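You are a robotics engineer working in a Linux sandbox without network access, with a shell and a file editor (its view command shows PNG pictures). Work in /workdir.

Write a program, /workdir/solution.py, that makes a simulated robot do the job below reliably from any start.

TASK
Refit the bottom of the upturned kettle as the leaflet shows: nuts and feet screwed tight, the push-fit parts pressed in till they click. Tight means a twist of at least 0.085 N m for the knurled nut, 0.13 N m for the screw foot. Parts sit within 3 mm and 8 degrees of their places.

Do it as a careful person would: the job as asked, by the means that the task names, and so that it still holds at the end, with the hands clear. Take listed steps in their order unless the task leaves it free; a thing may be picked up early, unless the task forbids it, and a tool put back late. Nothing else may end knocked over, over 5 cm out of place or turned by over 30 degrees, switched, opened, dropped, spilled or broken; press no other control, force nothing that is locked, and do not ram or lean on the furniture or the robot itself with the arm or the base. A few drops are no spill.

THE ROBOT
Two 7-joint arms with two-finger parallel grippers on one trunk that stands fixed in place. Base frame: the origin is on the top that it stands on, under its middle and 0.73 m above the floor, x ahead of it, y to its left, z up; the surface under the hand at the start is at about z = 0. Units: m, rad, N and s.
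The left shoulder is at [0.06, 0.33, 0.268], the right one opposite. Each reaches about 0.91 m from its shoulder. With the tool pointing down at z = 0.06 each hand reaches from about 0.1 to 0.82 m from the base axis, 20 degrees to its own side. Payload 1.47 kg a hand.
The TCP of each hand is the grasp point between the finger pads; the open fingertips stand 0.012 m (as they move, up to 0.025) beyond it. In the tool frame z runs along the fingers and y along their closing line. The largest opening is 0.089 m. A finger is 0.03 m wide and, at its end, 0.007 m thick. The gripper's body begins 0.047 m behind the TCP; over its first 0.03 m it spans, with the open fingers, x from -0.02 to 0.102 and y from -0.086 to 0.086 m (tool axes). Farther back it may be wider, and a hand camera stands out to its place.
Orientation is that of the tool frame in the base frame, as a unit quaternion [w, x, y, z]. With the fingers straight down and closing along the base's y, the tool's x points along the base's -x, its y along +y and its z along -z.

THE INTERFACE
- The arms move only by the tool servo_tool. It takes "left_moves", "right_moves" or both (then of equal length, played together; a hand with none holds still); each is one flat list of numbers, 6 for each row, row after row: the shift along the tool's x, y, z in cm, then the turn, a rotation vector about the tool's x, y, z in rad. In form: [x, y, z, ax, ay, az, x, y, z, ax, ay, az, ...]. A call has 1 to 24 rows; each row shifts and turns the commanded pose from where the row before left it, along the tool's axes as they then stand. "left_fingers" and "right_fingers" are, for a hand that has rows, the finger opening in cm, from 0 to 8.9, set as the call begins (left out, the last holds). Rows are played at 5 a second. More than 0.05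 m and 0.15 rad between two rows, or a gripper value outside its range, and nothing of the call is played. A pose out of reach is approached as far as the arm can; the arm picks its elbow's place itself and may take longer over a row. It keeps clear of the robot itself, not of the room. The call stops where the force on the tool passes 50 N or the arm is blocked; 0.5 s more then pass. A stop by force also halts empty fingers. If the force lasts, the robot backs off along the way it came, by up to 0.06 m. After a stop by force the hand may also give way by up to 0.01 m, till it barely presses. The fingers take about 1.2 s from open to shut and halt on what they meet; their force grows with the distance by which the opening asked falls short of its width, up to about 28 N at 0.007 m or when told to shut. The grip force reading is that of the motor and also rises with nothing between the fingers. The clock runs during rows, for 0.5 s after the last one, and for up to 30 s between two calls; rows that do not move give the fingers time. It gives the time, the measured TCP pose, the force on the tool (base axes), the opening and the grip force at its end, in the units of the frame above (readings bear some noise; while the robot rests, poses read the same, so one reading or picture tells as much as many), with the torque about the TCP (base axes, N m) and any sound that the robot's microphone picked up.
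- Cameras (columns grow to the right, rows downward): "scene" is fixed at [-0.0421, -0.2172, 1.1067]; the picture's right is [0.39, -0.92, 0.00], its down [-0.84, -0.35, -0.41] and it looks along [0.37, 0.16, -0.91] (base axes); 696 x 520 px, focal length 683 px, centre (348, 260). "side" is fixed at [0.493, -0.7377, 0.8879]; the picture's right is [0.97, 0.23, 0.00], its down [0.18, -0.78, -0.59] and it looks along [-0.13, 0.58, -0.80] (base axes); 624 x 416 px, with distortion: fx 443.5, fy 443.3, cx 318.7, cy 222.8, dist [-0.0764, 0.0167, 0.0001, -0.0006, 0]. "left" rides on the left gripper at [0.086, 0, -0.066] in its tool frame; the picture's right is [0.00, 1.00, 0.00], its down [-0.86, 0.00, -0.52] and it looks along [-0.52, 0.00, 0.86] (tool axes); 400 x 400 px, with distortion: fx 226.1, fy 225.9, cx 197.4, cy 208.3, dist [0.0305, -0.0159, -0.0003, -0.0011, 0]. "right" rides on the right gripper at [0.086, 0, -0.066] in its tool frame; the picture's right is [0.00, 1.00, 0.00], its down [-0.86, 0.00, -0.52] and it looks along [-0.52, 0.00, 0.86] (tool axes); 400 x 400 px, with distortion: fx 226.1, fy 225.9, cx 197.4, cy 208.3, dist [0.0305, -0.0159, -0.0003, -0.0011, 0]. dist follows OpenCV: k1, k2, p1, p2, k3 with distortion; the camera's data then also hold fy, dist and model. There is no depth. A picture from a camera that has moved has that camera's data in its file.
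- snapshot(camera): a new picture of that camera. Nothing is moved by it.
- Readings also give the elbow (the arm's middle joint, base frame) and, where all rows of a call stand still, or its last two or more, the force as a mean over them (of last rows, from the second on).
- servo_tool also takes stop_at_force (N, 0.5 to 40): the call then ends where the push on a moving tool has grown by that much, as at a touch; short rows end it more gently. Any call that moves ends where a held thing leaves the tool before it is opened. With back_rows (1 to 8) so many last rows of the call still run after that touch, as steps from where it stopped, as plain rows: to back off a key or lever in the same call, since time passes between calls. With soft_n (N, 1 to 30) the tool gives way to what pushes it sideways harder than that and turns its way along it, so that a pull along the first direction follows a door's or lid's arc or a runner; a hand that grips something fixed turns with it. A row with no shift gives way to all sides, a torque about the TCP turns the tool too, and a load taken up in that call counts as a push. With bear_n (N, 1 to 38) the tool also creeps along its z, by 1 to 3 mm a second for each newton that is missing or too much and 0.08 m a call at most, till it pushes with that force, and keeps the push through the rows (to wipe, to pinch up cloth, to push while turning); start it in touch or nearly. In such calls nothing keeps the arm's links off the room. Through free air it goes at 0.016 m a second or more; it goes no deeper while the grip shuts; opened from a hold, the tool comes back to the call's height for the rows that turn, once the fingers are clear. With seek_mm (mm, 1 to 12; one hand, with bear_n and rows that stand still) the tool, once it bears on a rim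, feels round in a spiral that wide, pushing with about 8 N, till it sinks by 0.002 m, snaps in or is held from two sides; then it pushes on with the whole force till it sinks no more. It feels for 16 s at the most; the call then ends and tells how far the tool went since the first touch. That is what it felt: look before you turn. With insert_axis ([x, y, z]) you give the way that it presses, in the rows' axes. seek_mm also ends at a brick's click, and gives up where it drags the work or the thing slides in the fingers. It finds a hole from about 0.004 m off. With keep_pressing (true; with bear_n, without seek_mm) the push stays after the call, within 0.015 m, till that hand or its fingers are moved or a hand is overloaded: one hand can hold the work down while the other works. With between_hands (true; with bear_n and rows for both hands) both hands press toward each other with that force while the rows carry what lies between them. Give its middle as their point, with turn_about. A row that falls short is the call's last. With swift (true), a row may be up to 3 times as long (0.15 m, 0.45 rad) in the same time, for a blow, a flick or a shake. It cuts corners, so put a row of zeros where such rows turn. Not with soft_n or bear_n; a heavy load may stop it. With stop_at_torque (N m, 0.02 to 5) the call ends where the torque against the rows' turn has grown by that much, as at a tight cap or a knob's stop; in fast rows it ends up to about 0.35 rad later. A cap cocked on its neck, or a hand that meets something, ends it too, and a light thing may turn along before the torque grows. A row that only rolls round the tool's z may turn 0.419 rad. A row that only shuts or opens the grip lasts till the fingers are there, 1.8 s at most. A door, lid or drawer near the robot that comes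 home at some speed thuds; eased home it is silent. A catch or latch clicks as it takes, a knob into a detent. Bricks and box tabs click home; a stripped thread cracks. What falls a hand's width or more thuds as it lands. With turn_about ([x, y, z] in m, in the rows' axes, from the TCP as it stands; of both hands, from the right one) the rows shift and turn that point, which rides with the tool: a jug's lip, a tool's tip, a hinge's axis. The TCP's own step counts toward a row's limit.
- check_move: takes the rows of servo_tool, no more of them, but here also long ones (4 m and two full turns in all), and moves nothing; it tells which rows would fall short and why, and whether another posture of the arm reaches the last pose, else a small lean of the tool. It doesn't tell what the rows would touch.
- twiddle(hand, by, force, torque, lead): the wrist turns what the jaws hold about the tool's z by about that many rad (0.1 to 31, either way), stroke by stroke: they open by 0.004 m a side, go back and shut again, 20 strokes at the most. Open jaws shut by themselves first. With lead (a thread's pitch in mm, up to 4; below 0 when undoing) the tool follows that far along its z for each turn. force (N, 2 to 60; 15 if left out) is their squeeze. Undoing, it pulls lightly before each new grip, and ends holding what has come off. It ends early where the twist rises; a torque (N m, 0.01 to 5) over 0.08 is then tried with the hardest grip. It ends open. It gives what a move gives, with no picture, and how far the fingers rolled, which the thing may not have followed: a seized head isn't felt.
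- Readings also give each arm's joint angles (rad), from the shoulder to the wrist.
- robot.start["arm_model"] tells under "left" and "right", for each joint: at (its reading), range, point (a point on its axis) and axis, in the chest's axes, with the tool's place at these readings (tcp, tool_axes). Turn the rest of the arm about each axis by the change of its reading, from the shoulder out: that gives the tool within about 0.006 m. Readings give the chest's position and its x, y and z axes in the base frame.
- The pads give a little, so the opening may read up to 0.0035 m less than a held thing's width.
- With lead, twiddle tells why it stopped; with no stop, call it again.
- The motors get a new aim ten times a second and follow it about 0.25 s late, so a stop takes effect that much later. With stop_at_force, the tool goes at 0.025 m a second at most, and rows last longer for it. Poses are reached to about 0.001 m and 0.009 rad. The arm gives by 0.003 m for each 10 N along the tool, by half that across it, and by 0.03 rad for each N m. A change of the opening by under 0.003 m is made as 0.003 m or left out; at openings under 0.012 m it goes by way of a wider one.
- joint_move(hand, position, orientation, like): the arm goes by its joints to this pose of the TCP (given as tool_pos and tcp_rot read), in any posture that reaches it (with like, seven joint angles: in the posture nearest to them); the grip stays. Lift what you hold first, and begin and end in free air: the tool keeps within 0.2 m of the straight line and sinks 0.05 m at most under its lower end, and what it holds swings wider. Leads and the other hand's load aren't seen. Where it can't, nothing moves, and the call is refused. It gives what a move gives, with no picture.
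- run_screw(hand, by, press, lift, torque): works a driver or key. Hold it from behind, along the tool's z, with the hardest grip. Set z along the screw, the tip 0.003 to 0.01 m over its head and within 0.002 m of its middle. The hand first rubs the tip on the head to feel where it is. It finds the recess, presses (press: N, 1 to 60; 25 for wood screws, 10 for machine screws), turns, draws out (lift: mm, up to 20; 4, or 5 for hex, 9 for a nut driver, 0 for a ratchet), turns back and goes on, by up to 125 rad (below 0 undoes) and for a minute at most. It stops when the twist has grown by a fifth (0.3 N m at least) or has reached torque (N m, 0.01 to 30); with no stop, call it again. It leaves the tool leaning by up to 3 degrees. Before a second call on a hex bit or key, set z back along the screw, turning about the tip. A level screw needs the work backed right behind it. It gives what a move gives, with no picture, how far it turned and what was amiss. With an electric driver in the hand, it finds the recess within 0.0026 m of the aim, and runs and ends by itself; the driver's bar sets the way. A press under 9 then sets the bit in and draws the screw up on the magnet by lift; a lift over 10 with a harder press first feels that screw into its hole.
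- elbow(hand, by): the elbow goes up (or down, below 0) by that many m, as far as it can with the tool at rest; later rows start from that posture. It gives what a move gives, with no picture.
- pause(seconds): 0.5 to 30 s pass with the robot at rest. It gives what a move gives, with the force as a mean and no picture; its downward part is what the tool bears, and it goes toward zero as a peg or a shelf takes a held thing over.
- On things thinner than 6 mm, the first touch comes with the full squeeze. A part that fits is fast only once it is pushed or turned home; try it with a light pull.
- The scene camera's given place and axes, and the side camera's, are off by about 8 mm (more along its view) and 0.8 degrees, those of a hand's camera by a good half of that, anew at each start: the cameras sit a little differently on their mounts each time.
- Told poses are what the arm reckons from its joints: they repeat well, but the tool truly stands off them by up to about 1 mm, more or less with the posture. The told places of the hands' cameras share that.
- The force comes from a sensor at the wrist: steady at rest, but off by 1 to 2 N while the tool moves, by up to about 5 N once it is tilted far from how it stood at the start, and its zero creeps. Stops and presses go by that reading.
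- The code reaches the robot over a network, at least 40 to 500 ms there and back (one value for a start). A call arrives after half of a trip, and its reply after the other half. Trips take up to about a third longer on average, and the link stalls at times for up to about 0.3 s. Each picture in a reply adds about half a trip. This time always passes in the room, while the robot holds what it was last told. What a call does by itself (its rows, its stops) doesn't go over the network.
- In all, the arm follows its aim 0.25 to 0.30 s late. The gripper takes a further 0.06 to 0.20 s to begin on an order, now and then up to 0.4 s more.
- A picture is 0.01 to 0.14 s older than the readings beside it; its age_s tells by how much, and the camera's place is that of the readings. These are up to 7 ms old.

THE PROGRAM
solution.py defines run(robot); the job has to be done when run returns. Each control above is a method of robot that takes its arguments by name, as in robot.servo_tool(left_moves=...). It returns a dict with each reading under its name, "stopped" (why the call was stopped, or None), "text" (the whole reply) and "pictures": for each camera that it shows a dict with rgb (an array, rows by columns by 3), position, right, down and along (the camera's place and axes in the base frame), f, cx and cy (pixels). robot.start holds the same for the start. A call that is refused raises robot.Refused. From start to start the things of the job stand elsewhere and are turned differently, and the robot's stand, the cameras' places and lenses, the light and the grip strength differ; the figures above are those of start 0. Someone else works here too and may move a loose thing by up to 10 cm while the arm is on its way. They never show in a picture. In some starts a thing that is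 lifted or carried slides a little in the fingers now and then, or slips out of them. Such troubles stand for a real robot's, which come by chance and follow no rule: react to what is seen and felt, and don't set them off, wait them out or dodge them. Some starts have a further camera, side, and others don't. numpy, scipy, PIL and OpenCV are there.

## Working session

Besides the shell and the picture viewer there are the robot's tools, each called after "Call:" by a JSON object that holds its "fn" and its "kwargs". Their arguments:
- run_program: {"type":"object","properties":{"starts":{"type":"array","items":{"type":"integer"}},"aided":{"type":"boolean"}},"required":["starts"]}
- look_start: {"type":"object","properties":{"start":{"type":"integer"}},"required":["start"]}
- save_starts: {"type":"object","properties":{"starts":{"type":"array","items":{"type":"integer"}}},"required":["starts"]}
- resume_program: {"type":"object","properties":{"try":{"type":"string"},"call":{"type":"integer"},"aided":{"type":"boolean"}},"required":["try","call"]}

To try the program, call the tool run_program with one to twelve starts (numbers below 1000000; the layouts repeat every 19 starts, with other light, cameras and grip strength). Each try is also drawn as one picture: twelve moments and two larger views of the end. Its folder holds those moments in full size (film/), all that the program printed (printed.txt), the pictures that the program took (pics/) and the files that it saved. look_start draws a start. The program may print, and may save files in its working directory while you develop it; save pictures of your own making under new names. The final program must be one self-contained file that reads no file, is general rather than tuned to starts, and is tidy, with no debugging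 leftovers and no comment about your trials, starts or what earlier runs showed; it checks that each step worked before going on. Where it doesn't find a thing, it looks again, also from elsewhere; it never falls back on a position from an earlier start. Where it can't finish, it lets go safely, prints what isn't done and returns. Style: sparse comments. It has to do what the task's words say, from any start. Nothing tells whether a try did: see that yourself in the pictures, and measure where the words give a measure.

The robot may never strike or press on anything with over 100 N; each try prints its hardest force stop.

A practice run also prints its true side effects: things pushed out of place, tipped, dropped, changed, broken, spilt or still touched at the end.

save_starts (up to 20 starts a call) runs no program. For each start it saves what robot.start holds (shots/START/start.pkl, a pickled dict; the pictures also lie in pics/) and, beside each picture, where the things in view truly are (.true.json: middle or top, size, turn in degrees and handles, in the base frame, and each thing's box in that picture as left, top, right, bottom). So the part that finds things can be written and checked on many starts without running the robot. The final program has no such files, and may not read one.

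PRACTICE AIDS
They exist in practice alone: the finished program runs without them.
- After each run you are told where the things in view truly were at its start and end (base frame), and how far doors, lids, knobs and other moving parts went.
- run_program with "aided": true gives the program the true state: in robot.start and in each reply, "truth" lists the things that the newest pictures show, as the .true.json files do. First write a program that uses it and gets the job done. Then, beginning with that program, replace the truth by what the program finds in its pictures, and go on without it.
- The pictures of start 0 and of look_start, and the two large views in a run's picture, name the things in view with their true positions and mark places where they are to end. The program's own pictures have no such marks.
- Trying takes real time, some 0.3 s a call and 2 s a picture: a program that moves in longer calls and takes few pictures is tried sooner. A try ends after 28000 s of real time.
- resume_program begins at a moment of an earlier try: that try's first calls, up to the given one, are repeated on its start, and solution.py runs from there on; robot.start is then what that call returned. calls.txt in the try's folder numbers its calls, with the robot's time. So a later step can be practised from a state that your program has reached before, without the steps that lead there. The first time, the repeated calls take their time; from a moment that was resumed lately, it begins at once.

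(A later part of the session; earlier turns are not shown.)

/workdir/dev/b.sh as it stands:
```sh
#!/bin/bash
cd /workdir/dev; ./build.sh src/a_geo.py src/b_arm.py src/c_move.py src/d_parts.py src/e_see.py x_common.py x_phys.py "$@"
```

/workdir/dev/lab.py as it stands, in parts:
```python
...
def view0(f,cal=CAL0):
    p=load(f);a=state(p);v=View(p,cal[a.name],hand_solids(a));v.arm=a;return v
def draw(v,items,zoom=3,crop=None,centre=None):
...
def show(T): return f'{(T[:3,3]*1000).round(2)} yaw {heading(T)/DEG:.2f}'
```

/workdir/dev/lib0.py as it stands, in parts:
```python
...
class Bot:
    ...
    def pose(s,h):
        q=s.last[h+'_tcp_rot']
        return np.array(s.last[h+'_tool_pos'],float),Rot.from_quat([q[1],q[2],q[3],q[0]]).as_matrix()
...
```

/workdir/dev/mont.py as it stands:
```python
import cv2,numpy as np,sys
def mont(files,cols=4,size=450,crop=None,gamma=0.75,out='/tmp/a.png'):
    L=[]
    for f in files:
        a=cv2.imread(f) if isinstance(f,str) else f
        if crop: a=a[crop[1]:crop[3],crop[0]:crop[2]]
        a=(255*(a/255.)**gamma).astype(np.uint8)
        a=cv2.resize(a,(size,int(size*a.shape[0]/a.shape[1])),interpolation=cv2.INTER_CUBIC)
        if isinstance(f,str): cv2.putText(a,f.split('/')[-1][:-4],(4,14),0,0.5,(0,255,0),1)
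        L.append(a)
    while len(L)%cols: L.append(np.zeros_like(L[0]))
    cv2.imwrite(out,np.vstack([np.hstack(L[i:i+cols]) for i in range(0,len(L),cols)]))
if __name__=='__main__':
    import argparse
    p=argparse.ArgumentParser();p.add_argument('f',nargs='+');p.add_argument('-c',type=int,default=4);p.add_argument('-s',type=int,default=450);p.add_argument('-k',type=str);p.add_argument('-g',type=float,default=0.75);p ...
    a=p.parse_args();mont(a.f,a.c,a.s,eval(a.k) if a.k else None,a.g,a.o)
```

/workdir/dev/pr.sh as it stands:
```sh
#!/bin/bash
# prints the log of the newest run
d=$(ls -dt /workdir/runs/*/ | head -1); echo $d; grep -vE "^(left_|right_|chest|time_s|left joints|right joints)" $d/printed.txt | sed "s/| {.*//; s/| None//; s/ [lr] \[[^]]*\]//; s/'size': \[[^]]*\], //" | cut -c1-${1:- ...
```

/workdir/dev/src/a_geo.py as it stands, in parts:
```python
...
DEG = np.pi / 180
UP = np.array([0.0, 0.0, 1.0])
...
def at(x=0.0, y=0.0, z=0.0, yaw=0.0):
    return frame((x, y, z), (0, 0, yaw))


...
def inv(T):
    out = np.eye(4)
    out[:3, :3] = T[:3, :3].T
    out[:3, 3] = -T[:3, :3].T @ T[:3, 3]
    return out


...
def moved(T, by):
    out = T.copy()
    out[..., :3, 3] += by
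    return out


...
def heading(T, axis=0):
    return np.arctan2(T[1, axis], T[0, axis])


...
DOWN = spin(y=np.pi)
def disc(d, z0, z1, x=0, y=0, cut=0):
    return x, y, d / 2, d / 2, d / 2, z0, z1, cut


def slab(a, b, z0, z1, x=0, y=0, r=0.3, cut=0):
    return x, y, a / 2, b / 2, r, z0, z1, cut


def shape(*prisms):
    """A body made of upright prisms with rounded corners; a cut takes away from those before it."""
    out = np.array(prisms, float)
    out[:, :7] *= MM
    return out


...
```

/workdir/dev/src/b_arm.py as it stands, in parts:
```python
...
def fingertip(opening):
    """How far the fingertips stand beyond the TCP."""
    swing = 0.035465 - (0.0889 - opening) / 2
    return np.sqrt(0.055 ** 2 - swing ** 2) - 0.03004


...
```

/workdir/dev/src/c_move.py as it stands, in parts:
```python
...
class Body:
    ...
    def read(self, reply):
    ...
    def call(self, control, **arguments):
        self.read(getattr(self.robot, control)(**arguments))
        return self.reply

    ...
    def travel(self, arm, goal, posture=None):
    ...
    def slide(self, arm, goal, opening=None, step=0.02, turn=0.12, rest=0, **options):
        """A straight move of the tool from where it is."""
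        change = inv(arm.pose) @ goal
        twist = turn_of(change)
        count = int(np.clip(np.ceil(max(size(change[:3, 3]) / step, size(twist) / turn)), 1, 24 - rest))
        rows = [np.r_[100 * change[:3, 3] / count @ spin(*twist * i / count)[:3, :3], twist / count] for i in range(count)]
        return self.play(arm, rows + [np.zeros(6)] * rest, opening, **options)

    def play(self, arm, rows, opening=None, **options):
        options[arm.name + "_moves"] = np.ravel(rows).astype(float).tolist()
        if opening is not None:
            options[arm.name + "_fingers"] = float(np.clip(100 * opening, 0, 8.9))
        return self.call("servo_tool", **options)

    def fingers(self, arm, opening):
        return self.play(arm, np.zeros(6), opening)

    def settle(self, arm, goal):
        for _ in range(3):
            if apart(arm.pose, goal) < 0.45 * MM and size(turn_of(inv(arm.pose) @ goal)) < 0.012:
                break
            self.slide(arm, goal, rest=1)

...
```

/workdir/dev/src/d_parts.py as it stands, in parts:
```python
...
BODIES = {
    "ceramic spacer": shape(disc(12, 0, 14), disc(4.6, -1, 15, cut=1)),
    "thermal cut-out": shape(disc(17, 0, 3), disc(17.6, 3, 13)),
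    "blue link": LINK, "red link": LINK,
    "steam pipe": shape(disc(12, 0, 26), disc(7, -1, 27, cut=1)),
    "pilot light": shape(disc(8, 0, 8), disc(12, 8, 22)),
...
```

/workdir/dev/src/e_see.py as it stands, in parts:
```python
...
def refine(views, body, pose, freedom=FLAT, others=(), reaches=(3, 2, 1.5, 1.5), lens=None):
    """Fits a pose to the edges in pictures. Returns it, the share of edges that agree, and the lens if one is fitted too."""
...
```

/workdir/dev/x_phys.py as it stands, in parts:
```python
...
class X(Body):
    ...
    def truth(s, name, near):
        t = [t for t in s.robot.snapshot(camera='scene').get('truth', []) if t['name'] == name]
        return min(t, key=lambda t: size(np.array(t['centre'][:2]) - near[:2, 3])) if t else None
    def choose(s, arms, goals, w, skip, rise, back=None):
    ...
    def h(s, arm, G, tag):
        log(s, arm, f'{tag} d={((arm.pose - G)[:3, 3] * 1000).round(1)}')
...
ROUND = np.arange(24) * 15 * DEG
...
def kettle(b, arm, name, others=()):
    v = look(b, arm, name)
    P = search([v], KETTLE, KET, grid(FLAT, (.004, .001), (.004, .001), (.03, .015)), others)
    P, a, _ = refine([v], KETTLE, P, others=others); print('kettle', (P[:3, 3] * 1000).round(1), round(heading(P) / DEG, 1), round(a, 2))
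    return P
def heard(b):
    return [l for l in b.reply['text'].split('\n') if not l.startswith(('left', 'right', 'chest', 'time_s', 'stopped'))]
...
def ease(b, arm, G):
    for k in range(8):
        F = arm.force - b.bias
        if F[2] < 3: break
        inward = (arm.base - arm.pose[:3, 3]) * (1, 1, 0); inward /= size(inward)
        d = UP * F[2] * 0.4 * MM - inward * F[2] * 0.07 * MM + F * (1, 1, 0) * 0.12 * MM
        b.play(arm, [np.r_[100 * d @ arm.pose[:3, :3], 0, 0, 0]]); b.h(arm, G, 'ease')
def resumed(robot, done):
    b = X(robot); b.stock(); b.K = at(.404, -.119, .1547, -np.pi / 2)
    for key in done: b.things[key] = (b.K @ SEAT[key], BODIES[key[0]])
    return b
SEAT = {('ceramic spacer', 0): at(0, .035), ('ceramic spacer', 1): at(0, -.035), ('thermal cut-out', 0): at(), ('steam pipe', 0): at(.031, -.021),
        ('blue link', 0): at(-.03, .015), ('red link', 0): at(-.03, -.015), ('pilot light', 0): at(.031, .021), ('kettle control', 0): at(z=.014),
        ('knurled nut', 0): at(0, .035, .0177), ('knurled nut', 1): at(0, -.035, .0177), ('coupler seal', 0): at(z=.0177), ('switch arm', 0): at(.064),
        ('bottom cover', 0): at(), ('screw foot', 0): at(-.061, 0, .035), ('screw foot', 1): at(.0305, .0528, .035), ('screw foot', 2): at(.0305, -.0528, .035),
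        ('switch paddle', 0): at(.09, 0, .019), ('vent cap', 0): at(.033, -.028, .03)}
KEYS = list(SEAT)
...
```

Call:
{"fn": "resume_program", "kwargs": {"try": "017_start0", "call": 895, "aided": true}}

```text
start 0: the program ran to its end; ended at 981 s after 99 calls; force stops 0; side effects: kb nut0 is still touched; picture: runs/018_start0/film.png
truly, at the start (base frame, m): thermal cut-out middle [0.341, 0.034, 0.007], turned 96.0 degrees; kettle control middle [0.505, 0.136, 0.015], turned -36.0 degrees; ceramic spacer middle [0.23, 0.23, 0.007], turned 144.0 degrees; ceramic spacer middle [0.296, -0.007, 0.007], turned 106.0 degrees; steam pipe middle [0.4, 0.036, 0.013], turned -5.0 degrees; coupler seal middle [0.18, -0.408, 0.006], turned -16.0 degrees; bottom cover middle [0.434, -0.388, 0.022], turned 106.0 degrees; knurled nut middle [0.601, -0.087, 0.006], turned -82.0 degrees; knurled nut middle [0.229, 0.173, 0.006], turned 2.0 degrees; red link middle [0.459, 0.261, 0.006], turned 6.0 degrees; blue link middle [0.329, 0.298, 0.006], turned 57.0 degrees; pilot light middle [0.111, -0.103, 0.006], turned 177.0 degrees; switch arm middle [0.394, 0.155, 0.005], turned -126.0 degrees; switch paddle middle [0.14, 0.134, 0.006], turned 155.0 degrees; screw foot middle [0.442, 0.061, 0.007], turned 136.0 degrees; screw foot middle [0.546, -0.153, 0.007], turned -35.0 degrees
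truly, at the end (base frame, m): kettle control middle [0.405, -0.122, 0.183], turned -91.0 degrees; steam pipe middle [0.385, -0.152, 0.177], turned -21.0 degrees; coupler seal middle [0.18, -0.408, 0.006], turned -16.0 degrees; bottom cover middle [0.434, -0.388, 0.022], turned 106.0 degrees; knurled nut middle [0.37, -0.122, 0.178], turned -21.0 degrees; knurled nut middle [0.229, 0.173, 0.006], turned 2.0 degrees; red link middle [0.39, -0.092, 0.166], turned -89.0 degrees; blue link middle [0.42, -0.092, 0.166], turned -90.0 degrees; pilot light middle [0.425, -0.153, 0.166], turned -44.0 degrees; switch arm middle [0.394, 0.155, 0.005], turned -126.0 degrees; switch paddle middle [0.14, 0.134, 0.006], turned 155.0 degrees; screw foot middle [0.442, 0.061, 0.007], turned 136.0 degrees; screw foot middle [0.546, -0.153, 0.007], turned -35.0 degrees; screw foot middle [0.257, -0.121, 0.007], turned 26.0 degrees; vent cap middle [0.285, -0.068, 0.007], turned 108.0 degrees; kettle body middle [0.405, -0.144, 0.106], turned -90.0 degrees
01  0.03 -0.01] | None | {"right joints allow a turn about the tool's z of": [3.84, -3.142]}
slow yaw 118 nut [0.172, 0.183] -19.0 d=[0.5 0.4 3.9] 970.8 r [ 368.6 -120.8  200.6] w 14.1 g 27.8 F [ 0.7 -2.   1.2] M [0.03 0.02 0.11] | None | {"right joints allow a turn about the tool's z of": [3.665, -3.316]}
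slow d=[0.  0.2 3.8] 971.8 r [ 368.1 -121.   200.5] w 14.1 g 27.7 F [ 1.1 -2.2  1.7] M [-0.03  0.    0.06] | None | {"right joints allow a turn about the tool's z of": [3.491, -3.316]}
slow yaw 106 nut [0.172, 0.183] -19.0 d=[-0.2  0.1  3.8] 972.6 r [ 367.9 -121.1  200.5] w 13.7 g 28.3 F [ 0.3 -1.  -0.3] M [ 0.04  0.04 -0.02] | None | {"right joints allow a turn about the tool's z of": [3.491, -3.491]}
slow d=[-0.2  0.1  3.8] 973.7 r [ 367.9 -121.1  200.5] w 13.7 g 28.1 F [ 0.3 -0.1 -0.5] M [ 0.04  0.03 -0.01] | None | {"right joints allow a turn about the tool's z of": [3.316, -3.491]}
slow yaw 95 nut [0.172, 0.183] -19.0 d=[-0.2  0.2  3.7] 974.5 r [ 367.9 -121.   200.4] w 13.3 g 28.3 F [ 0.  -0.3 -0.7] M [0.05 0.05 0.05] | None | {"right joints allow a turn about the tool's z of": [3.316, -3.665]}
slow d=[-0.1  0.3  3.7] 975.5 r [ 368.  -120.9  200.4] w 13.3 g 27.8 F [ 0.2 -0.2 -0.6] M [0.   0.05 0.19] | None | {"right joints allow a turn about the tool's z of": [3.142, -3.665]}
slow yaw 84 nut [0.172, 0.183] -21.0 d=[-0.1  0.5  3.7] 976.3 r [ 368.  -120.7  200.4] w 13.7 g 28.6 F [ 0.   0.  -0.7] M [ 0.05 -0.03  0.19] | None | {"right joints allow a turn about the tool's z of": [3.142, -3.84]}
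slow d=[0.  0.8 4. ] 977.3 r [ 368.1 -120.4  200.7] w 13.7 g 28.1 F [ 0.5  0.8 -0.6] M [0.06 0.01 0.15] | None | {"right joints allow a turn about the tool's z of": [2.967, -4.014]}
slow yaw 73 nut [0.172, 0.183] -21.0 d=[0. 1. 4.] 978.1 r [ 368.1 -120.2  200.7] w 14.1 g 27.7 F [ 0.1  0.1 -0.6] M [0.11 0.01 0.11] | None | {"right joints allow a turn about the tool's z of": [2.967, -4.014]}
slow d=[0.1 1.1 3.9] 979.1 r [ 368.2 -120.1  200.6] w 14.1 g 27.8 F [-0.1  0.4 -0.6] M [0.   0.02 0.07] | None | {"right joints allow a turn about the tool's z of": [2.793, -4.189]}
slow yaw 62 nut [0.172, 0.183] -21.0 d=[-0.2  1.3  4. ] 979.9 r [ 367.9 -119.9  200.7] w 14.1 g 27.9 F [-0.4  1.6 -0.7] M [0.12 0.02 0.05] | None | {"right joints allow a turn about the tool's z of": [2.618, -4.189]}
slow d=[-0.1  0.9  4. ] 980.9 r [ 368.  -120.3  200.7] w 13.7 g 28.1 F [-1.5  1.3  0.1] M [0.04 0.01 0.02] | None | {"right joints allow a turn about the tool's z of": [2.618, -4.363]}
```

```bash
cd /workdir && dev/pr.sh 160
```

```text
/workdir/runs/018_start0/
regrip yaw 123 nut [0.172, 0.183] 107.0 d=[-0.1  0.3  4.1] 916.9 w 13.3 g 27.1 F [ 0.2 -0.6 -0.6] M [ 0.03 -0.01 -0.02]  
slow yaw 118 nut [0.172, 0.183] 101.0 d=[0.  0.3 4.1] 917.8 w 13.3 g 28.5 F [-0.8 -1.   1.8] M [ 0.02  0.05 -0.01]  
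slow d=[0.  0.3 4.1] 918.8 w 13.3 g 28.0 F [-0.9 -0.9  2. ] M [0.03 0.03 0.  ]  
slow yaw 107 nut [0.172, 0.183] 90.0 d=[0.  0.3 4.1] 919.6 w 13.3 g 27.7 F [-0.8 -0.6  2.1] M [-0.01  0.05  0.  ]  
slow d=[-0.1  0.3  4.1] 920.6 w 13.3 g 27.6 F [ 0.  -0.3 -0.1] M [ 0.04  0.   -0.01]  
slow yaw 96 nut [0.172, 0.183] 78.0 d=[-0.1  0.3  4.1] 921.5 w 13.3 g 28.0 F [ 0.1 -0.4 -0.6] M [ 0.03  0.   -0.01]  
slow d=[-0.2  0.3  4.1] 922.5 w 13.3 g 27.3 F [-0.1 -0.4 -0.4] M [ 0.04 -0.02  0.  ]  
slow yaw 84 nut [0.172, 0.183] 67.0 d=[-0.2  0.3  4.1] 923.3 w 13.3 g 28.1 F [ 0.1 -0.3 -0.6] M [0.04 0.   0.  ]  
slow d=[-0.1  0.3  4. ] 924.3 w 13.3 g 28.2 F [-0.4 -0.4 -0.3] M [0.05 0.04 0.  ]  
slow yaw 73 nut [0.172, 0.183] 54.0 d=[-0.1  0.3  4. ] 925.1 w 13.3 g 27.7 F [ 0.2 -0.3 -0.8] M [ 0.05  0.02 -0.02]  
slow d=[-0.1  0.3  4. ] 926.1 w 13.3 g 28.1 F [-0.4 -0.5 -0.6] M [ 0.08 -0.02  0.  ]  
slow yaw 62 nut [0.172, 0.183] 43.0 d=[-0.1  0.3  4. ] 926.9 w 13.3 g 28.2 F [ 0.2 -0.4 -0.8] M [0.02 0.01 0.01]  
slow d=[-0.1  0.3  4. ] 927.9 w 13.3 g 27.7 F [ 0.1 -0.6 -0.6] M [0.   0.03 0.02]  
regrip yaw 123 nut [0.172, 0.183] 38.0 d=[0.6 0.3 4.1] 934.4 w 14.1 g 28.2 F [-0.8  0.8 -0.7] M [ 0.05  0.04 -0.01]  
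slow yaw 118 nut [0.172, 0.183] 33.0 d=[0.7 0.3 4. ] 935.4 w 14.1 g 28.1 F [-0.1  0.  -0.8] M [0.02 0.03 0.01]  
slow d=[0.7 0.2 4. ] 936.5 w 14.1 g 27.7 F [-0.2 -0.5 -0.7] M [ 0.06 -0.03  0.05]  
slow yaw 107 nut [0.172, 0.183] 26.0 d=[0.8 0.1 4. ] 937.3 w 13.7 g 27.6 F [ 0.1 -0.2 -0.6] M [0.01 0.04 0.02]  
slow d=[0.8 0.  4. ] 938.3 w 13.7 g 27.6 F [ 0.  -0.7 -0.6] M [ 0.04  0.04 -0.01]  
slow yaw 96 nut [0.172, 0.183] 26.0 d=[ 0.9 -0.1  4. ] 939.1 w 13.3 g 27.6 F [ 0.4 -0.6 -0.6] M [0.02 0.05 0.04]  
slow d=[ 1.  -0.1  4. ] 940.1 w 12.9 g 28.1 F [ 0.3 -0.8 -0.5] M [ 0.06 -0.02  0.06]  
slow yaw 85 nut [0.172, 0.183] 18.0 d=[ 0.9 -0.1  4. ] 940.9 w 12.9 g 28.3 F [ 1.8 -0.2 -0.3] M [ 0.13 -0.06  0.14]  
slow d=[1.  0.  3.9] 941.9 w 13.3 g 27.8 F [ 0.1 -0.1 -0.2] M [0.07 0.04 0.11]  
slow yaw 74 nut [0.172, 0.183] 10.0 d=[1.  0.  3.9] 942.7 w 13.3 g 27.7 F [ 0.2 -0.7 -0.4] M [0.04 0.   0.2 ]  
slow d=[1.2 0.1 3.9] 943.7 w 13.3 g 27.8 F [ 1.1  0.5 -0.7] M [0.03 0.02 0.18]  
slow yaw 63 nut [0.172, 0.183] 5.0 d=[0.8 0.2 3.9] 944.5 w 13.7 g 28.3 F [ 0.   0.3 -0.1] M [-0.02  0.05  0.17]  
slow d=[0.7 0.3 3.9] 945.6 w 14.1 g 27.4 F [-0.2 -0.7 -0.5] M [0.04 0.02 0.13]  
regrip yaw 123 nut [0.172, 0.183] 5.0 d=[0.1 0.  3.9] 951.0 w 13.3 g 27.5 F [-0.1 -0.9 -0.6] M [ 0.06  0.04 -0.04]  
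slow yaw 118 nut [0.172, 0.183] 5.0 d=[0.1 0.1 3.9] 952.0 w 12.9 g 28.1 F [ 0.2 -0.1 -0.6] M [0.02 0.01 0.08]  
slow d=[0.2 0.1 3.8] 953.3 w 13.3 g 28.1 F [ 0.1  0.2 -0.6] M [0.   0.   0.06]  
slow yaw 106 nut [0.172, 0.183] -3.0 d=[0.1 0.2 3.8] 954.1 w 13.3 g 28.2 F [ 0.4  0.3 -0.7] M [-0.03  0.03  0.09]  
slow d=[ 0.3 -0.1  3.9] 955.1 w 13.3 g 28.2 F [ 1.   1.  -0.6] M [-0.01 -0.05  0.15]  
slow yaw 95 nut [0.172, 0.183] -14.0 d=[0.3 0.1 3.8] 955.9 w 13.3 g 27.8 F [ 0.8  1.  -0.6] M [0.   0.03 0.15]  
slow d=[0.3 0.2 3.8] 956.9 w 13.3 g 28.1 F [ 1.4  0.6 -0.6] M [ 0.   -0.06  0.2 ]  
slow yaw 84 nut [0.172, 0.183] -19.0 d=[-0.1  0.3  3.8] 957.8 w 13.7 g 27.4 F [ 1.2  0.7 -0.7] M [0.04 0.03 0.16]  
slow d=[0.3 0.  3.9] 958.8 w 14.1 g 27.9 F [ 0.6  1.7 -0.5] M [ 0.07 -0.03  0.12]  
slow yaw 73 nut [0.172, 0.183] -20.0 d=[-0.2 -0.2  4.1] 959.7 w 14.1 g 27.9 F [-0.5  1.9  0.3] M [0.05 0.02 0.11]  
slow d=[0.1 0.2 3.9] 960.8 w 14.1 g 27.4 F [ 0.   1.1 -0.6] M [0.07 0.04 0.09]  
slow yaw 62 nut [0.172, 0.183] -19.0 d=[0.3 0.1 4. ] 961.6 w 13.7 g 27.9 F [-0.8  1.6 -0.2] M [0.1  0.01 0.05]  
slow d=[0.2 0.2 3.8] 962.6 w 13.7 g 27.6 F [-0.7  0.8 -0.8] M [ 0.07 -0.02 -0.04]  
regrip yaw 123 nut [0.172, 0.183] -19.0 d=[ 0.2 -0.2  4. ] 969.8 w 14.1 g 27.9 F [ 1.  -1.6 -0.6] M [ 0.01  0.03 -0.01]  
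slow yaw 118 nut [0.172, 0.183] -19.0 d=[0.5 0.4 3.9] 970.8 w 14.1 g 27.8 F [ 0.7 -2.   1.2] M [0.03 0.02 0.11]  
slow d=[0.  0.2 3.8] 971.8 w 14.1 g 27.7 F [ 1.1 -2.2  1.7] M [-0.03  0.    0.06]  
slow yaw 106 nut [0.172, 0.183] -19.0 d=[-0.2  0.1  3.8] 972.6 w 13.7 g 28.3 F [ 0.3 -1.  -0.3] M [ 0.04  0.04 -0.02]  
slow d=[-0.2  0.1  3.8] 973.7 w 13.7 g 28.1 F [ 0.3 -0.1 -0.5] M [ 0.04  0.03 -0.01]  
slow yaw 95 nut [0.172, 0.183] -19.0 d=[-0.2  0.2  3.7] 974.5 w 13.3 g 28.3 F [ 0.  -0.3 -0.7] M [0.05 0.05 0.05]  
slow d=[-0.1  0.3  3.7] 975.5 w 13.3 g 27.8 F [ 0.2 -0.2 -0.6] M [0.   0.05 0.19]  
slow yaw 84 nut [0.172, 0.183] -21.0 d=[-0.1  0.5  3.7] 976.3 w 13.7 g 28.6 F [ 0.   0.  -0.7] M [ 0.05 -0.03  0.19]  
slow d=[0.  0.8 4. ] 977.3 w 13.7 g 28.1 F [ 0.5  0.8 -0.6] M [0.06 0.01 0.15]  
slow yaw 73 nut [0.172, 0.183] -21.0 d=[0. 1. 4.] 978.1 w 14.1 g 27.7 F [ 0.1  0.1 -0.6] M [0.11 0.01 0.11]  
slow d=[0.1 1.1 3.9] 979.1 w 14.1 g 27.8 F [-0.1  0.4 -0.6] M [0.   0.02 0.07]  
slow yaw 62 nut [0.172, 0.183] -21.0 d=[-0.2  1.3  4. ] 979.9 w 14.1 g 27.9 F [-0.4  1.6 -0.7] M [0.12 0.02 0.05]  
slow d=[-0.1  0.9  4. ] 980.9 w 13.7 g 28.1 F [-1.5  1.3  0.1] M [0.04 0.01 0.02]  
```

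```bash
cd /workdir
tail -1 runs/018_start0/calls.txt && cat > dev/x8.py <<'EOF'

def text(b): print('   ', [l for l in heard(b)], b.reply['stopped']) if heard(b) else 0
def run(robot):
    b = resumed(robot, KEYS[:9]); arm = b.arms[1]; key = ('knurled nut', 1)
    G = arm.pose.copy(); K0 = heading(b.K)
    def tr(tag):
        t = b.truth(key[0], G); b.h(arm, G, f'{tag} yaw {heading(inv(b.K) @ arm.pose) / DEG:.0f} nut {t["foot_top_z"]} {t["yaw"]}')
    T = at(.3695, -.1218, .2003, K0 + 110 * DEG + np.pi) @ DOWN
    for tq in (.15, 1.0):
        b.fingers(arm, .021); b.slide(arm, T, turn=.4); b.settle(arm, T); tr('ready')
        b.call('twiddle', hand='right', by=.8, lead=.7, torque=tq, force=60); tr('twiddle'); text(b)
    T = at(.3695, -.1218, .2003, K0 + 58 * DEG + np.pi) @ DOWN
    b.fingers(arm, .021); b.slide(arm, T, turn=.4); b.settle(arm, T); b.fingers(arm, 0); tr('undo')
    for k in range(16):
        b.play(arm, [0, 0, 0, 0, 0, -.07]); (tr if k % 2 == 0 else lambda t: b.h(arm, G, t))('slow'); text(b)
    b.fingers(arm, .021); b.slide(arm, moved(arm.pose, UP * .04))
    key = ('steam pipe', 0); b.K = kettle(b, arm, 'k1'); P = b.K @ SEAT[key]
    arm, G, H, Q = b.choose([arm], [P @ at(z=.02 + fingertip(.012), yaw=y) @ DOWN for y in ROUND], .02, key, .04)
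    b.travel(arm, H, Q); b.slide(arm, moved(G, UP * .009), rest=1); b.settle(arm, moved(G, UP * .009)); b.bias = arm.force; b.fingers(arm, 0)
    for k in range(10):
        b.play(arm, [[0, 0, .06, 0, 0, .12], [0, 0, .06, 0, 0, -.24], [0, 0, .04, 0, 0, .12]]); t = b.truth(key[0], P); b.h(arm, G, f'twist {t["centre"]} {t["tilt"]}')
        if arm.force[2] > 12: break
    ease(b, arm, G); b.fingers(arm, .02); b.slide(arm, H); print(b.truth(key[0], P))
EOF
dev/b.sh x8.py
```

```text
994 980.9 s servo_tool
911 /workdir/solution.py
```

Call:
{"fn": "resume_program", "kwargs": {"try": "018_start0", "call": 994, "aided": true}}

```text
start 0: the program ran to its end; ended at 1059 s after 77 calls; force stops 0; side effects: none; picture: runs/019_start0/film.png
truly, at the start (base frame, m): thermal cut-out middle [0.341, 0.034, 0.007], turned 96.0 degrees; kettle control middle [0.505, 0.136, 0.015], turned -36.0 degrees; ceramic spacer middle [0.23, 0.23, 0.007], turned 144.0 degrees; ceramic spacer middle [0.296, -0.007, 0.007], turned 106.0 degrees; steam pipe middle [0.4, 0.036, 0.013], turned -5.0 degrees; coupler seal middle [0.18, -0.408, 0.006], turned -16.0 degrees; bottom cover middle [0.434, -0.388, 0.022], turned 106.0 degrees; knurled nut middle [0.601, -0.087, 0.006], turned -82.0 degrees; knurled nut middle [0.229, 0.173, 0.006], turned 2.0 degrees; red link middle [0.459, 0.261, 0.006], turned 6.0 degrees; blue link middle [0.329, 0.298, 0.006], turned 57.0 degrees; pilot light middle [0.111, -0.103, 0.006], turned 177.0 degrees; switch arm middle [0.394, 0.155, 0.005], turned -126.0 degrees; switch paddle middle [0.14, 0.134, 0.006], turned 155.0 degrees; screw foot middle [0.442, 0.061, 0.007], turned 136.0 degrees; screw foot middle [0.546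, -0.153, 0.007], turned -35.0 degrees
truly, at the end (base frame, m): kettle control middle [0.405, -0.121, 0.182], turned -89.0 degrees; steam pipe middle [0.384, -0.152, 0.167], turned -21.0 degrees; coupler seal middle [0.18, -0.408, 0.006], turned -16.0 degrees; bottom cover middle [0.434, -0.388, 0.022], turned 106.0 degrees; knurled nut middle [0.369, -0.122, 0.177], turned 6.0 degrees; knurled nut middle [0.229, 0.173, 0.006], turned 2.0 degrees; red link middle [0.389, -0.092, 0.166], turned -88.0 degrees; blue link middle [0.419, -0.091, 0.166], turned -89.0 degrees; pilot light middle [0.426, -0.152, 0.166], turned -43.0 degrees; switch arm middle [0.394, 0.155, 0.005], turned -126.0 degrees; switch paddle middle [0.14, 0.134, 0.006], turned 155.0 degrees; screw foot middle [0.442, 0.061, 0.007], turned 136.0 degrees; screw foot middle [0.546, -0.153, 0.007], turned -35.0 degrees; screw foot middle [0.257, -0.121, 0.007], turned 26.0 degrees; vent cap middle [0.285, -0.068, 0.007], turned 108.0 degrees; kettle body middle [0.405, -0.144, 0.106], turned -89.0 degrees
allow a turn about the tool's z of": [4.887, -2.094]}
twist [0.384, -0.152, 0.174] 5 d=[ 0.3 -0.4  6.6] 1043.5 r [ 384.  -153.7  206.2] w 11.1 g 28.1 F [-0.5 -0.6  2.1] M [0.02 0.04 0.  ] | None | {"right joints allow a turn about the tool's z of": [4.887, -2.094]}
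twist [0.384, -0.152, 0.173] 5 d=[ 0.4 -0.5  5.1] 1044.9 r [ 384.1 -153.8  204.7] w 11.1 g 27.7 F [-0.4 -0.5  2.3] M [ 0.03  0.05 -0.01] | None | {"right joints allow a turn about the tool's z of": [4.887, -2.094]}
twist [0.384, -0.152, 0.172] 5 d=[ 0.2 -0.8  3.7] 1046.3 r [ 383.9 -154.1  203.3] w 11.1 g 27.9 F [-0.4 -0.4  2.1] M [ 0.04 -0.01 -0.01] | None | {"right joints allow a turn about the tool's z of": [4.887, -2.094]}
twist [0.384, -0.152, 0.17] 5 d=[ 0.3 -0.9  2.3] 1047.7 r [ 384.  -154.2  201.9] w 11.1 g 27.6 F [-0.9 -0.5  3.8] M [ 0.    0.01 -0.01] | None | {"right joints allow a turn about the tool's z of": [4.887, -2.094]}
twist [0.384, -0.152, 0.168] 5 d=[ 0.1 -0.8  0.5] 1049.2 r [ 383.8 -154.1  200.1] w 11.1 g 27.4 F [-0.9 -0.7  3.7] M [ 0.    0.02 -0.01] | None | {"right joints allow a turn about the tool's z of": [4.887, -2.094]}
twist [0.384, -0.152, 0.167] 5 d=[-0.1 -1.  -0.4] 1050.5 r [ 383.6 -154.3  199.2] w 11.1 g 27.9 F [-1.5 -1.2  4.7] M [0.05 0.04 0.02] | None | {"right joints allow a turn about the tool's z of": [4.887, -2.094]}
twist [0.384, -0.152, 0.167] 5 d=[ 0.1 -0.9 -0.4] 1052.0 r [ 383.8 -154.2  199.2] w 11.1 g 27.6 F [-1.9 -3.5  6.8] M [-0.02  0.09  0.01] | None | {"right joints allow a turn about the tool's z of": [4.887, -2.094]}
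twist [0.384, -0.152, 0.167] 5 d=[ 0.3 -0.8 -0.4] 1053.3 r [ 384.  -154.1  199.2] w 11.1 g 28.0 F [-3.2 -3.2 10.4] M [0.04 0.2  0.05] | None | {"right joints allow a turn about the tool's z of": [4.887, -2.094]}
twist [0.384, -0.152, 0.167] 4 d=[ 0.4 -0.8 -0.6] 1054.8 r [ 384.1 -154.1  199. ] w 11.1 g 27.8 F [-4.7 -4.  12.3] M [-0.01  0.14  0.05] | None | {"right joints allow a turn about the tool's z of": [4.887, -2.094]}
ease d=[ 0.4 -0.9 -0.6] 1055.8 r [ 384.1 -154.2  199. ] w 11.1 g 27.7 F [-0.2 -0.8  2.5] M [ 0.07  0.02 -0.01] | None | {"right joints allow a turn about the tool's z of": [4.887, -2.094]}
ease d=[ 0.3 -0.9 -0.6] 1056.6 r [ 384.  -154.2  199. ] w 11.1 g 27.9 F [ 0.8 -0.3  0.1] M [ 0.06  0.01 -0.01] | None | {"right joints allow a turn about the tool's z of": [4.887, -2.094]}
{'name': 'steam pipe', 'centre': [0.384, -0.152, 0.167], 'size': [0.012, 0.012, 0.026], 'yaw': -21.0, 'tilt': 5, 'foot_top_z': [0.154, 0.181]}
```

```bash
cd /workdir && dev/pr.sh 260
```

```text
/workdir/runs/019_start0/
ready yaw 110 nut [0.172, 0.183] -21.0 d=[ 1.7 -1.8 -0.2] 985.9 w 20.7 g 0.1 F [ 0.  -0.4 -0.6] M [ 0.05  0.02 -0.01]  
twiddle yaw 89 nut [0.172, 0.183] -21.0 d=[ 1.6 -0.9 -0.3] 1000.4 w 22.6 g 0.1 F [-0.1 -0.4 -0.7] M [ 0.04  0.   -0.01] | the twist at the wrist rose to the torque asked for 
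    ['fingers rolled: 0.332', 'strokes: 2'] the twist at the wrist rose to the torque asked for
ready yaw 110 nut [0.172, 0.183] -21.0 d=[ 1.9 -1.8 -0.1] 1002.2 w 22.6 g 0.0 F [ 0.1 -0.2 -0.7] M [0.01 0.03 0.  ]  
twiddle yaw 64 nut [0.172, 0.183] -21.0 d=[ 1.9 -1.8 -0.2] 1008.6 w 21.8 g 0.0 F [ 0.  -0.3 -0.7] M [ 0.02  0.02 -0.01]  
    ['fingers rolled: 0.803', 'strokes: 1'] None
undo yaw 58 nut [0.172, 0.183] -21.0 d=[ 1.5 -1.5 -0.2] 1012.7 w 13.7 g 27.3 F [ 0.1 -0.3 -0.6] M [ 0.06  0.01 -0.02]  
slow yaw 62 nut [0.172, 0.183] -20.0 d=[ 1.6 -1.7 -0.3] 1013.9 w 14.1 g 28.1 F [-0.1  0.  -0.6] M [ 0.02  0.02 -0.15]  
slow d=[ 1.8 -1.9 -0.3] 1014.9 w 14.1 g 27.6 F [ 0.2 -0.1 -0.6] M [ 0.09  0.01 -0.11]  
slow yaw 70 nut [0.172, 0.183] -20.0 d=[ 1.4 -1.7 -0.3] 1015.7 w 14.1 g 27.8 F [-0.5 -0.6 -0.6] M [ 0.    0.01 -0.09]  
slow d=[ 1.4 -1.7 -0.3] 1016.7 w 14.1 g 28.2 F [-0.3 -0.3 -0.6] M [-0.02 -0.01 -0.05]  
slow yaw 78 nut [0.172, 0.183] -20.0 d=[ 1.6 -1.8 -0.3] 1017.5 w 14.1 g 28.0 F [ 0.2  0.1 -0.6] M [-0.02 -0.01 -0.05]  
slow d=[ 1.5 -1.8 -0.3] 1018.5 w 13.7 g 28.2 F [-0.2 -0.7 -0.5] M [ 0.02  0.   -0.04]  
slow yaw 86 nut [0.172, 0.183] -19.0 d=[ 1.3 -1.8 -0.3] 1019.4 w 13.7 g 27.7 F [-0.5 -0.8 -0.4] M [ 0.   -0.02  0.01]  
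slow d=[ 1.4 -1.8 -0.3] 1020.4 w 13.3 g 27.7 F [ 0.  -0.1 -0.8] M [ 0.    0.02 -0.05]  
slow yaw 94 nut [0.172, 0.183] -19.0 d=[ 1.5 -1.9 -0.3] 1021.2 w 12.9 g 27.3 F [ 0.2 -0.1 -0.7] M [ 0.02  0.04 -0.12]  
slow d=[ 1.4 -1.9 -0.3] 1022.2 w 13.3 g 28.1 F [ 0.  -0.2 -0.5] M [ 0.    0.07 -0.18]  
slow yaw 102 nut [0.172, 0.183] -14.0 d=[ 1.4 -1.9 -0.3] 1023.0 w 13.3 g 28.0 F [-0.7 -0.2 -0.4] M [ 0.   -0.01 -0.2 ]  
slow d=[ 1.4 -1.9 -0.3] 1024.1 w 13.3 g 27.5 F [-0.1  0.1 -0.4] M [ 0.01  0.04 -0.17]  
slow yaw 110 nut [0.172, 0.183] -6.0 d=[ 1.4 -1.9 -0.3] 1025.0 w 13.3 g 28.1 F [ 0.  -0.1 -0.7] M [ 0.01 -0.02 -0.11]  
slow d=[ 1.4 -1.9 -0.3] 1026.0 w 13.3 g 27.7 F [-0.2 -0.5 -0.6] M [ 0.03  0.02 -0.05]  
slow yaw 118 nut [0.172, 0.183] 2.0 d=[ 1.4 -1.9 -0.3] 1026.8 w 13.3 g 27.6 F [-0.2  0.1 -0.7] M [-0.01 -0.02 -0.09]  
slow d=[ 1.4 -1.9 -0.3] 1027.7 w 13.3 g 27.6 F [ 0.  -0.2 -0.7] M [ 0.   -0.03 -0.04]  
kettle [ 404.1 -121.8  154.7] -88.9 0.52
choose right 1.32 gap 2.9
twist [0.384, -0.152, 0.176] 5 d=[-0.  -0.3  8.2] 1042.0 w 11.1 g 27.7 F [-0.7 -0.8  1.3] M [ 0.05  0.   -0.01]  
twist [0.384, -0.152, 0.174] 5 d=[ 0.3 -0.4  6.6] 1043.5 w 11.1 g 28.1 F [-0.5 -0.6  2.1] M [0.02 0.04 0.  ]  
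twist [0.384, -0.152, 0.173] 5 d=[ 0.4 -0.5  5.1] 1044.9 w 11.1 g 27.7 F [-0.4 -0.5  2.3] M [ 0.03  0.05 -0.01]  
twist [0.384, -0.152, 0.172] 5 d=[ 0.2 -0.8  3.7] 1046.3 w 11.1 g 27.9 F [-0.4 -0.4  2.1] M [ 0.04 -0.01 -0.01]  
twist [0.384, -0.152, 0.17] 5 d=[ 0.3 -0.9  2.3] 1047.7 w 11.1 g 27.6 F [-0.9 -0.5  3.8] M [ 0.    0.01 -0.01]  
twist [0.384, -0.152, 0.168] 5 d=[ 0.1 -0.8  0.5] 1049.2 w 11.1 g 27.4 F [-0.9 -0.7  3.7] M [ 0.    0.02 -0.01]  
twist [0.384, -0.152, 0.167] 5 d=[-0.1 -1.  -0.4] 1050.5 w 11.1 g 27.9 F [-1.5 -1.2  4.7] M [0.05 0.04 0.02]  
twist [0.384, -0.152, 0.167] 5 d=[ 0.1 -0.9 -0.4] 1052.0 w 11.1 g 27.6 F [-1.9 -3.5  6.8] M [-0.02  0.09  0.01]  
twist [0.384, -0.152, 0.167] 5 d=[ 0.3 -0.8 -0.4] 1053.3 w 11.1 g 28.0 F [-3.2 -3.2 10.4] M [0.04 0.2  0.05]  
twist [0.384, -0.152, 0.167] 4 d=[ 0.4 -0.8 -0.6] 1054.8 w 11.1 g 27.8 F [-4.7 -4.  12.3] M [-0.01  0.14  0.05]  
ease d=[ 0.4 -0.9 -0.6] 1055.8 w 11.1 g 27.7 F [-0.2 -0.8  2.5] M [ 0.07  0.02 -0.01]  
ease d=[ 0.3 -0.9 -0.6] 1056.6 w 11.1 g 27.9 F [ 0.8 -0.3  0.1] M [ 0.06  0.01 -0.01]  
{'name': 'steam pipe', 'centre': [0.384, -0.152, 0.167], 'yaw': -21.0, 'tilt': 5, 'foot_top_z': [0.154, 0.181]}
```

```bash
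cd /workdir
ls runs/007_start0/*.pkl | tr '\n' ' '; cat > /tmp/t.py <<'EOF'
exec(open('/workdir/dev/lab.py').read())
B=np.vstack([shape(disc(146.6, 0, 35), slab(40,20,35,35.1,-12,38)),BODIES['bottom cover'][1:]])
P=at(.4338, -.3885, 0, 106.4 * DEG); L=[]
for f in sorted(glob.glob('/workdir/runs/007_start0/cover*.pkl'))+sorted(glob.glob('/workdir/runs/006_start0/cover*.pkl')):
    v=view0(f); Q,a,_=refine([v],B,P); print(f[-20:],show(Q),round(a,2)); v.rgb=255*(v.rgb/255)**.6; L.append(draw(v,[(Q,B)],3,300))
mont(L[:8],4,480,gamma=1)
EOF
python3 /tmp/t.py
```

```text
runs/007_start0/arm0.pkl runs/007_start0/arm1.pkl runs/007_start0/arm2.pkl runs/007_start0/arm3.pkl runs/007_start0/arm4.pkl runs/007_start0/arm5.pkl runs/007_start0/cover0.pkl runs/007_start0/cover1.pkl runs/007_start0/cover2.pkl runs/007_start0/cover3.pkl runs/007_start0/cover4.pkl runs/007_start0/cover5.pkl runs/007_start0/cover6.pkl runs/007_start0/cover7.pkl runs/007_start0/ctrl0.pkl runs/007_start0/ctrl1.pkl runs/007_start0/ctrl2.pkl runs/007_start0/ctrl3.pkl runs/007_start0/cut0.pkl runs/007_start0/cut1.pkl runs/007_start0/cut2.pkl runs/007_start0/cut3.pkl runs/007_start0/hand0.pkl runs/007_start0/hand1.pkl runs/007_start0/hand2.pkl runs/007_start0/hand3.pkl runs/007_start0/hand4.pkl runs/007_start0/hold0.pkl runs/007_start0/hold1.pkl runs/007_start0/hold2.pkl runs/007_start0/hold3.pkl runs/007_start0/holdr0.pkl runs/007_start0/holdr1.pkl runs/007_start0/holdr2.pkl runs/007_start0/holdr3.pkl runs/007_start0/lket0.pkl runs/007_start0/lket1.pkl runs/007_start0/lket2.pkl runs/007_start0/lket3.pkl runs/007_start0/lket4.pkl runs/007_start0/lwall0.pkl runs/007_start0/lwall1.pkl runs/007_start0/nut0.pkl runs/007_start0/nut1.pkl runs/007_start0/nut2.pkl runs/007_start0/pad0.pkl runs/007_start0/pad1.pkl runs/007_start0/pad2.pkl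 runs/007_start0/pad3.pkl runs/007_start0/pad4.pkl runs/007_start0/pad5.pkl runs/007_start0/red0.pkl runs/007_start0/red1.pkl runs/007_start0/red2.pkl runs/007_start0/red3.pkl runs/007_start0/red4.pkl runs/007_start0/red5.pkl runs/007_start0/seal0.pkl runs/007_start0/seal1.pkl runs/007_start0/vent0.pkl 07_start0/cover0.pkl [ 433.58 -388.45    0.  ] yaw 106.32 0.75
07_start0/cover1.pkl [ 433.79 -388.45    0.  ] yaw 106.39 0.76
07_start0/cover2.pkl [ 433.95 -388.46    0.  ] yaw 106.36 0.79
07_start0/cover3.pkl [ 433.69 -388.65    0.  ] yaw 106.32 0.79
07_start0/cover4.pkl [ 433.57 -388.73    0.  ] yaw 106.29 0.8
07_start0/cover5.pkl [ 433.82 -388.16    0.  ] yaw 106.42 0.81
07_start0/cover6.pkl [ 434.02 -388.36    0.  ] yaw 106.43 0.83
07_start0/cover7.pkl [ 434.12 -388.75    0.  ] yaw 106.48 0.78
06_start0/cover0.pkl [ 433.8 -388.5    0. ] yaw 106.40 0.0
06_start0/cover1.pkl [ 434.68 -389.16    0.  ] yaw 106.47 0.92
06_start0/cover2.pkl [ 434.63 -388.6     0.  ] yaw 106.74 0.95
06_start0/cover3.pkl [ 433.58 -388.4     0.  ] yaw 106.36 0.74
06_start0/cover4.pkl [ 433.8  -387.94    0.  ] yaw 106.35 0.77
```

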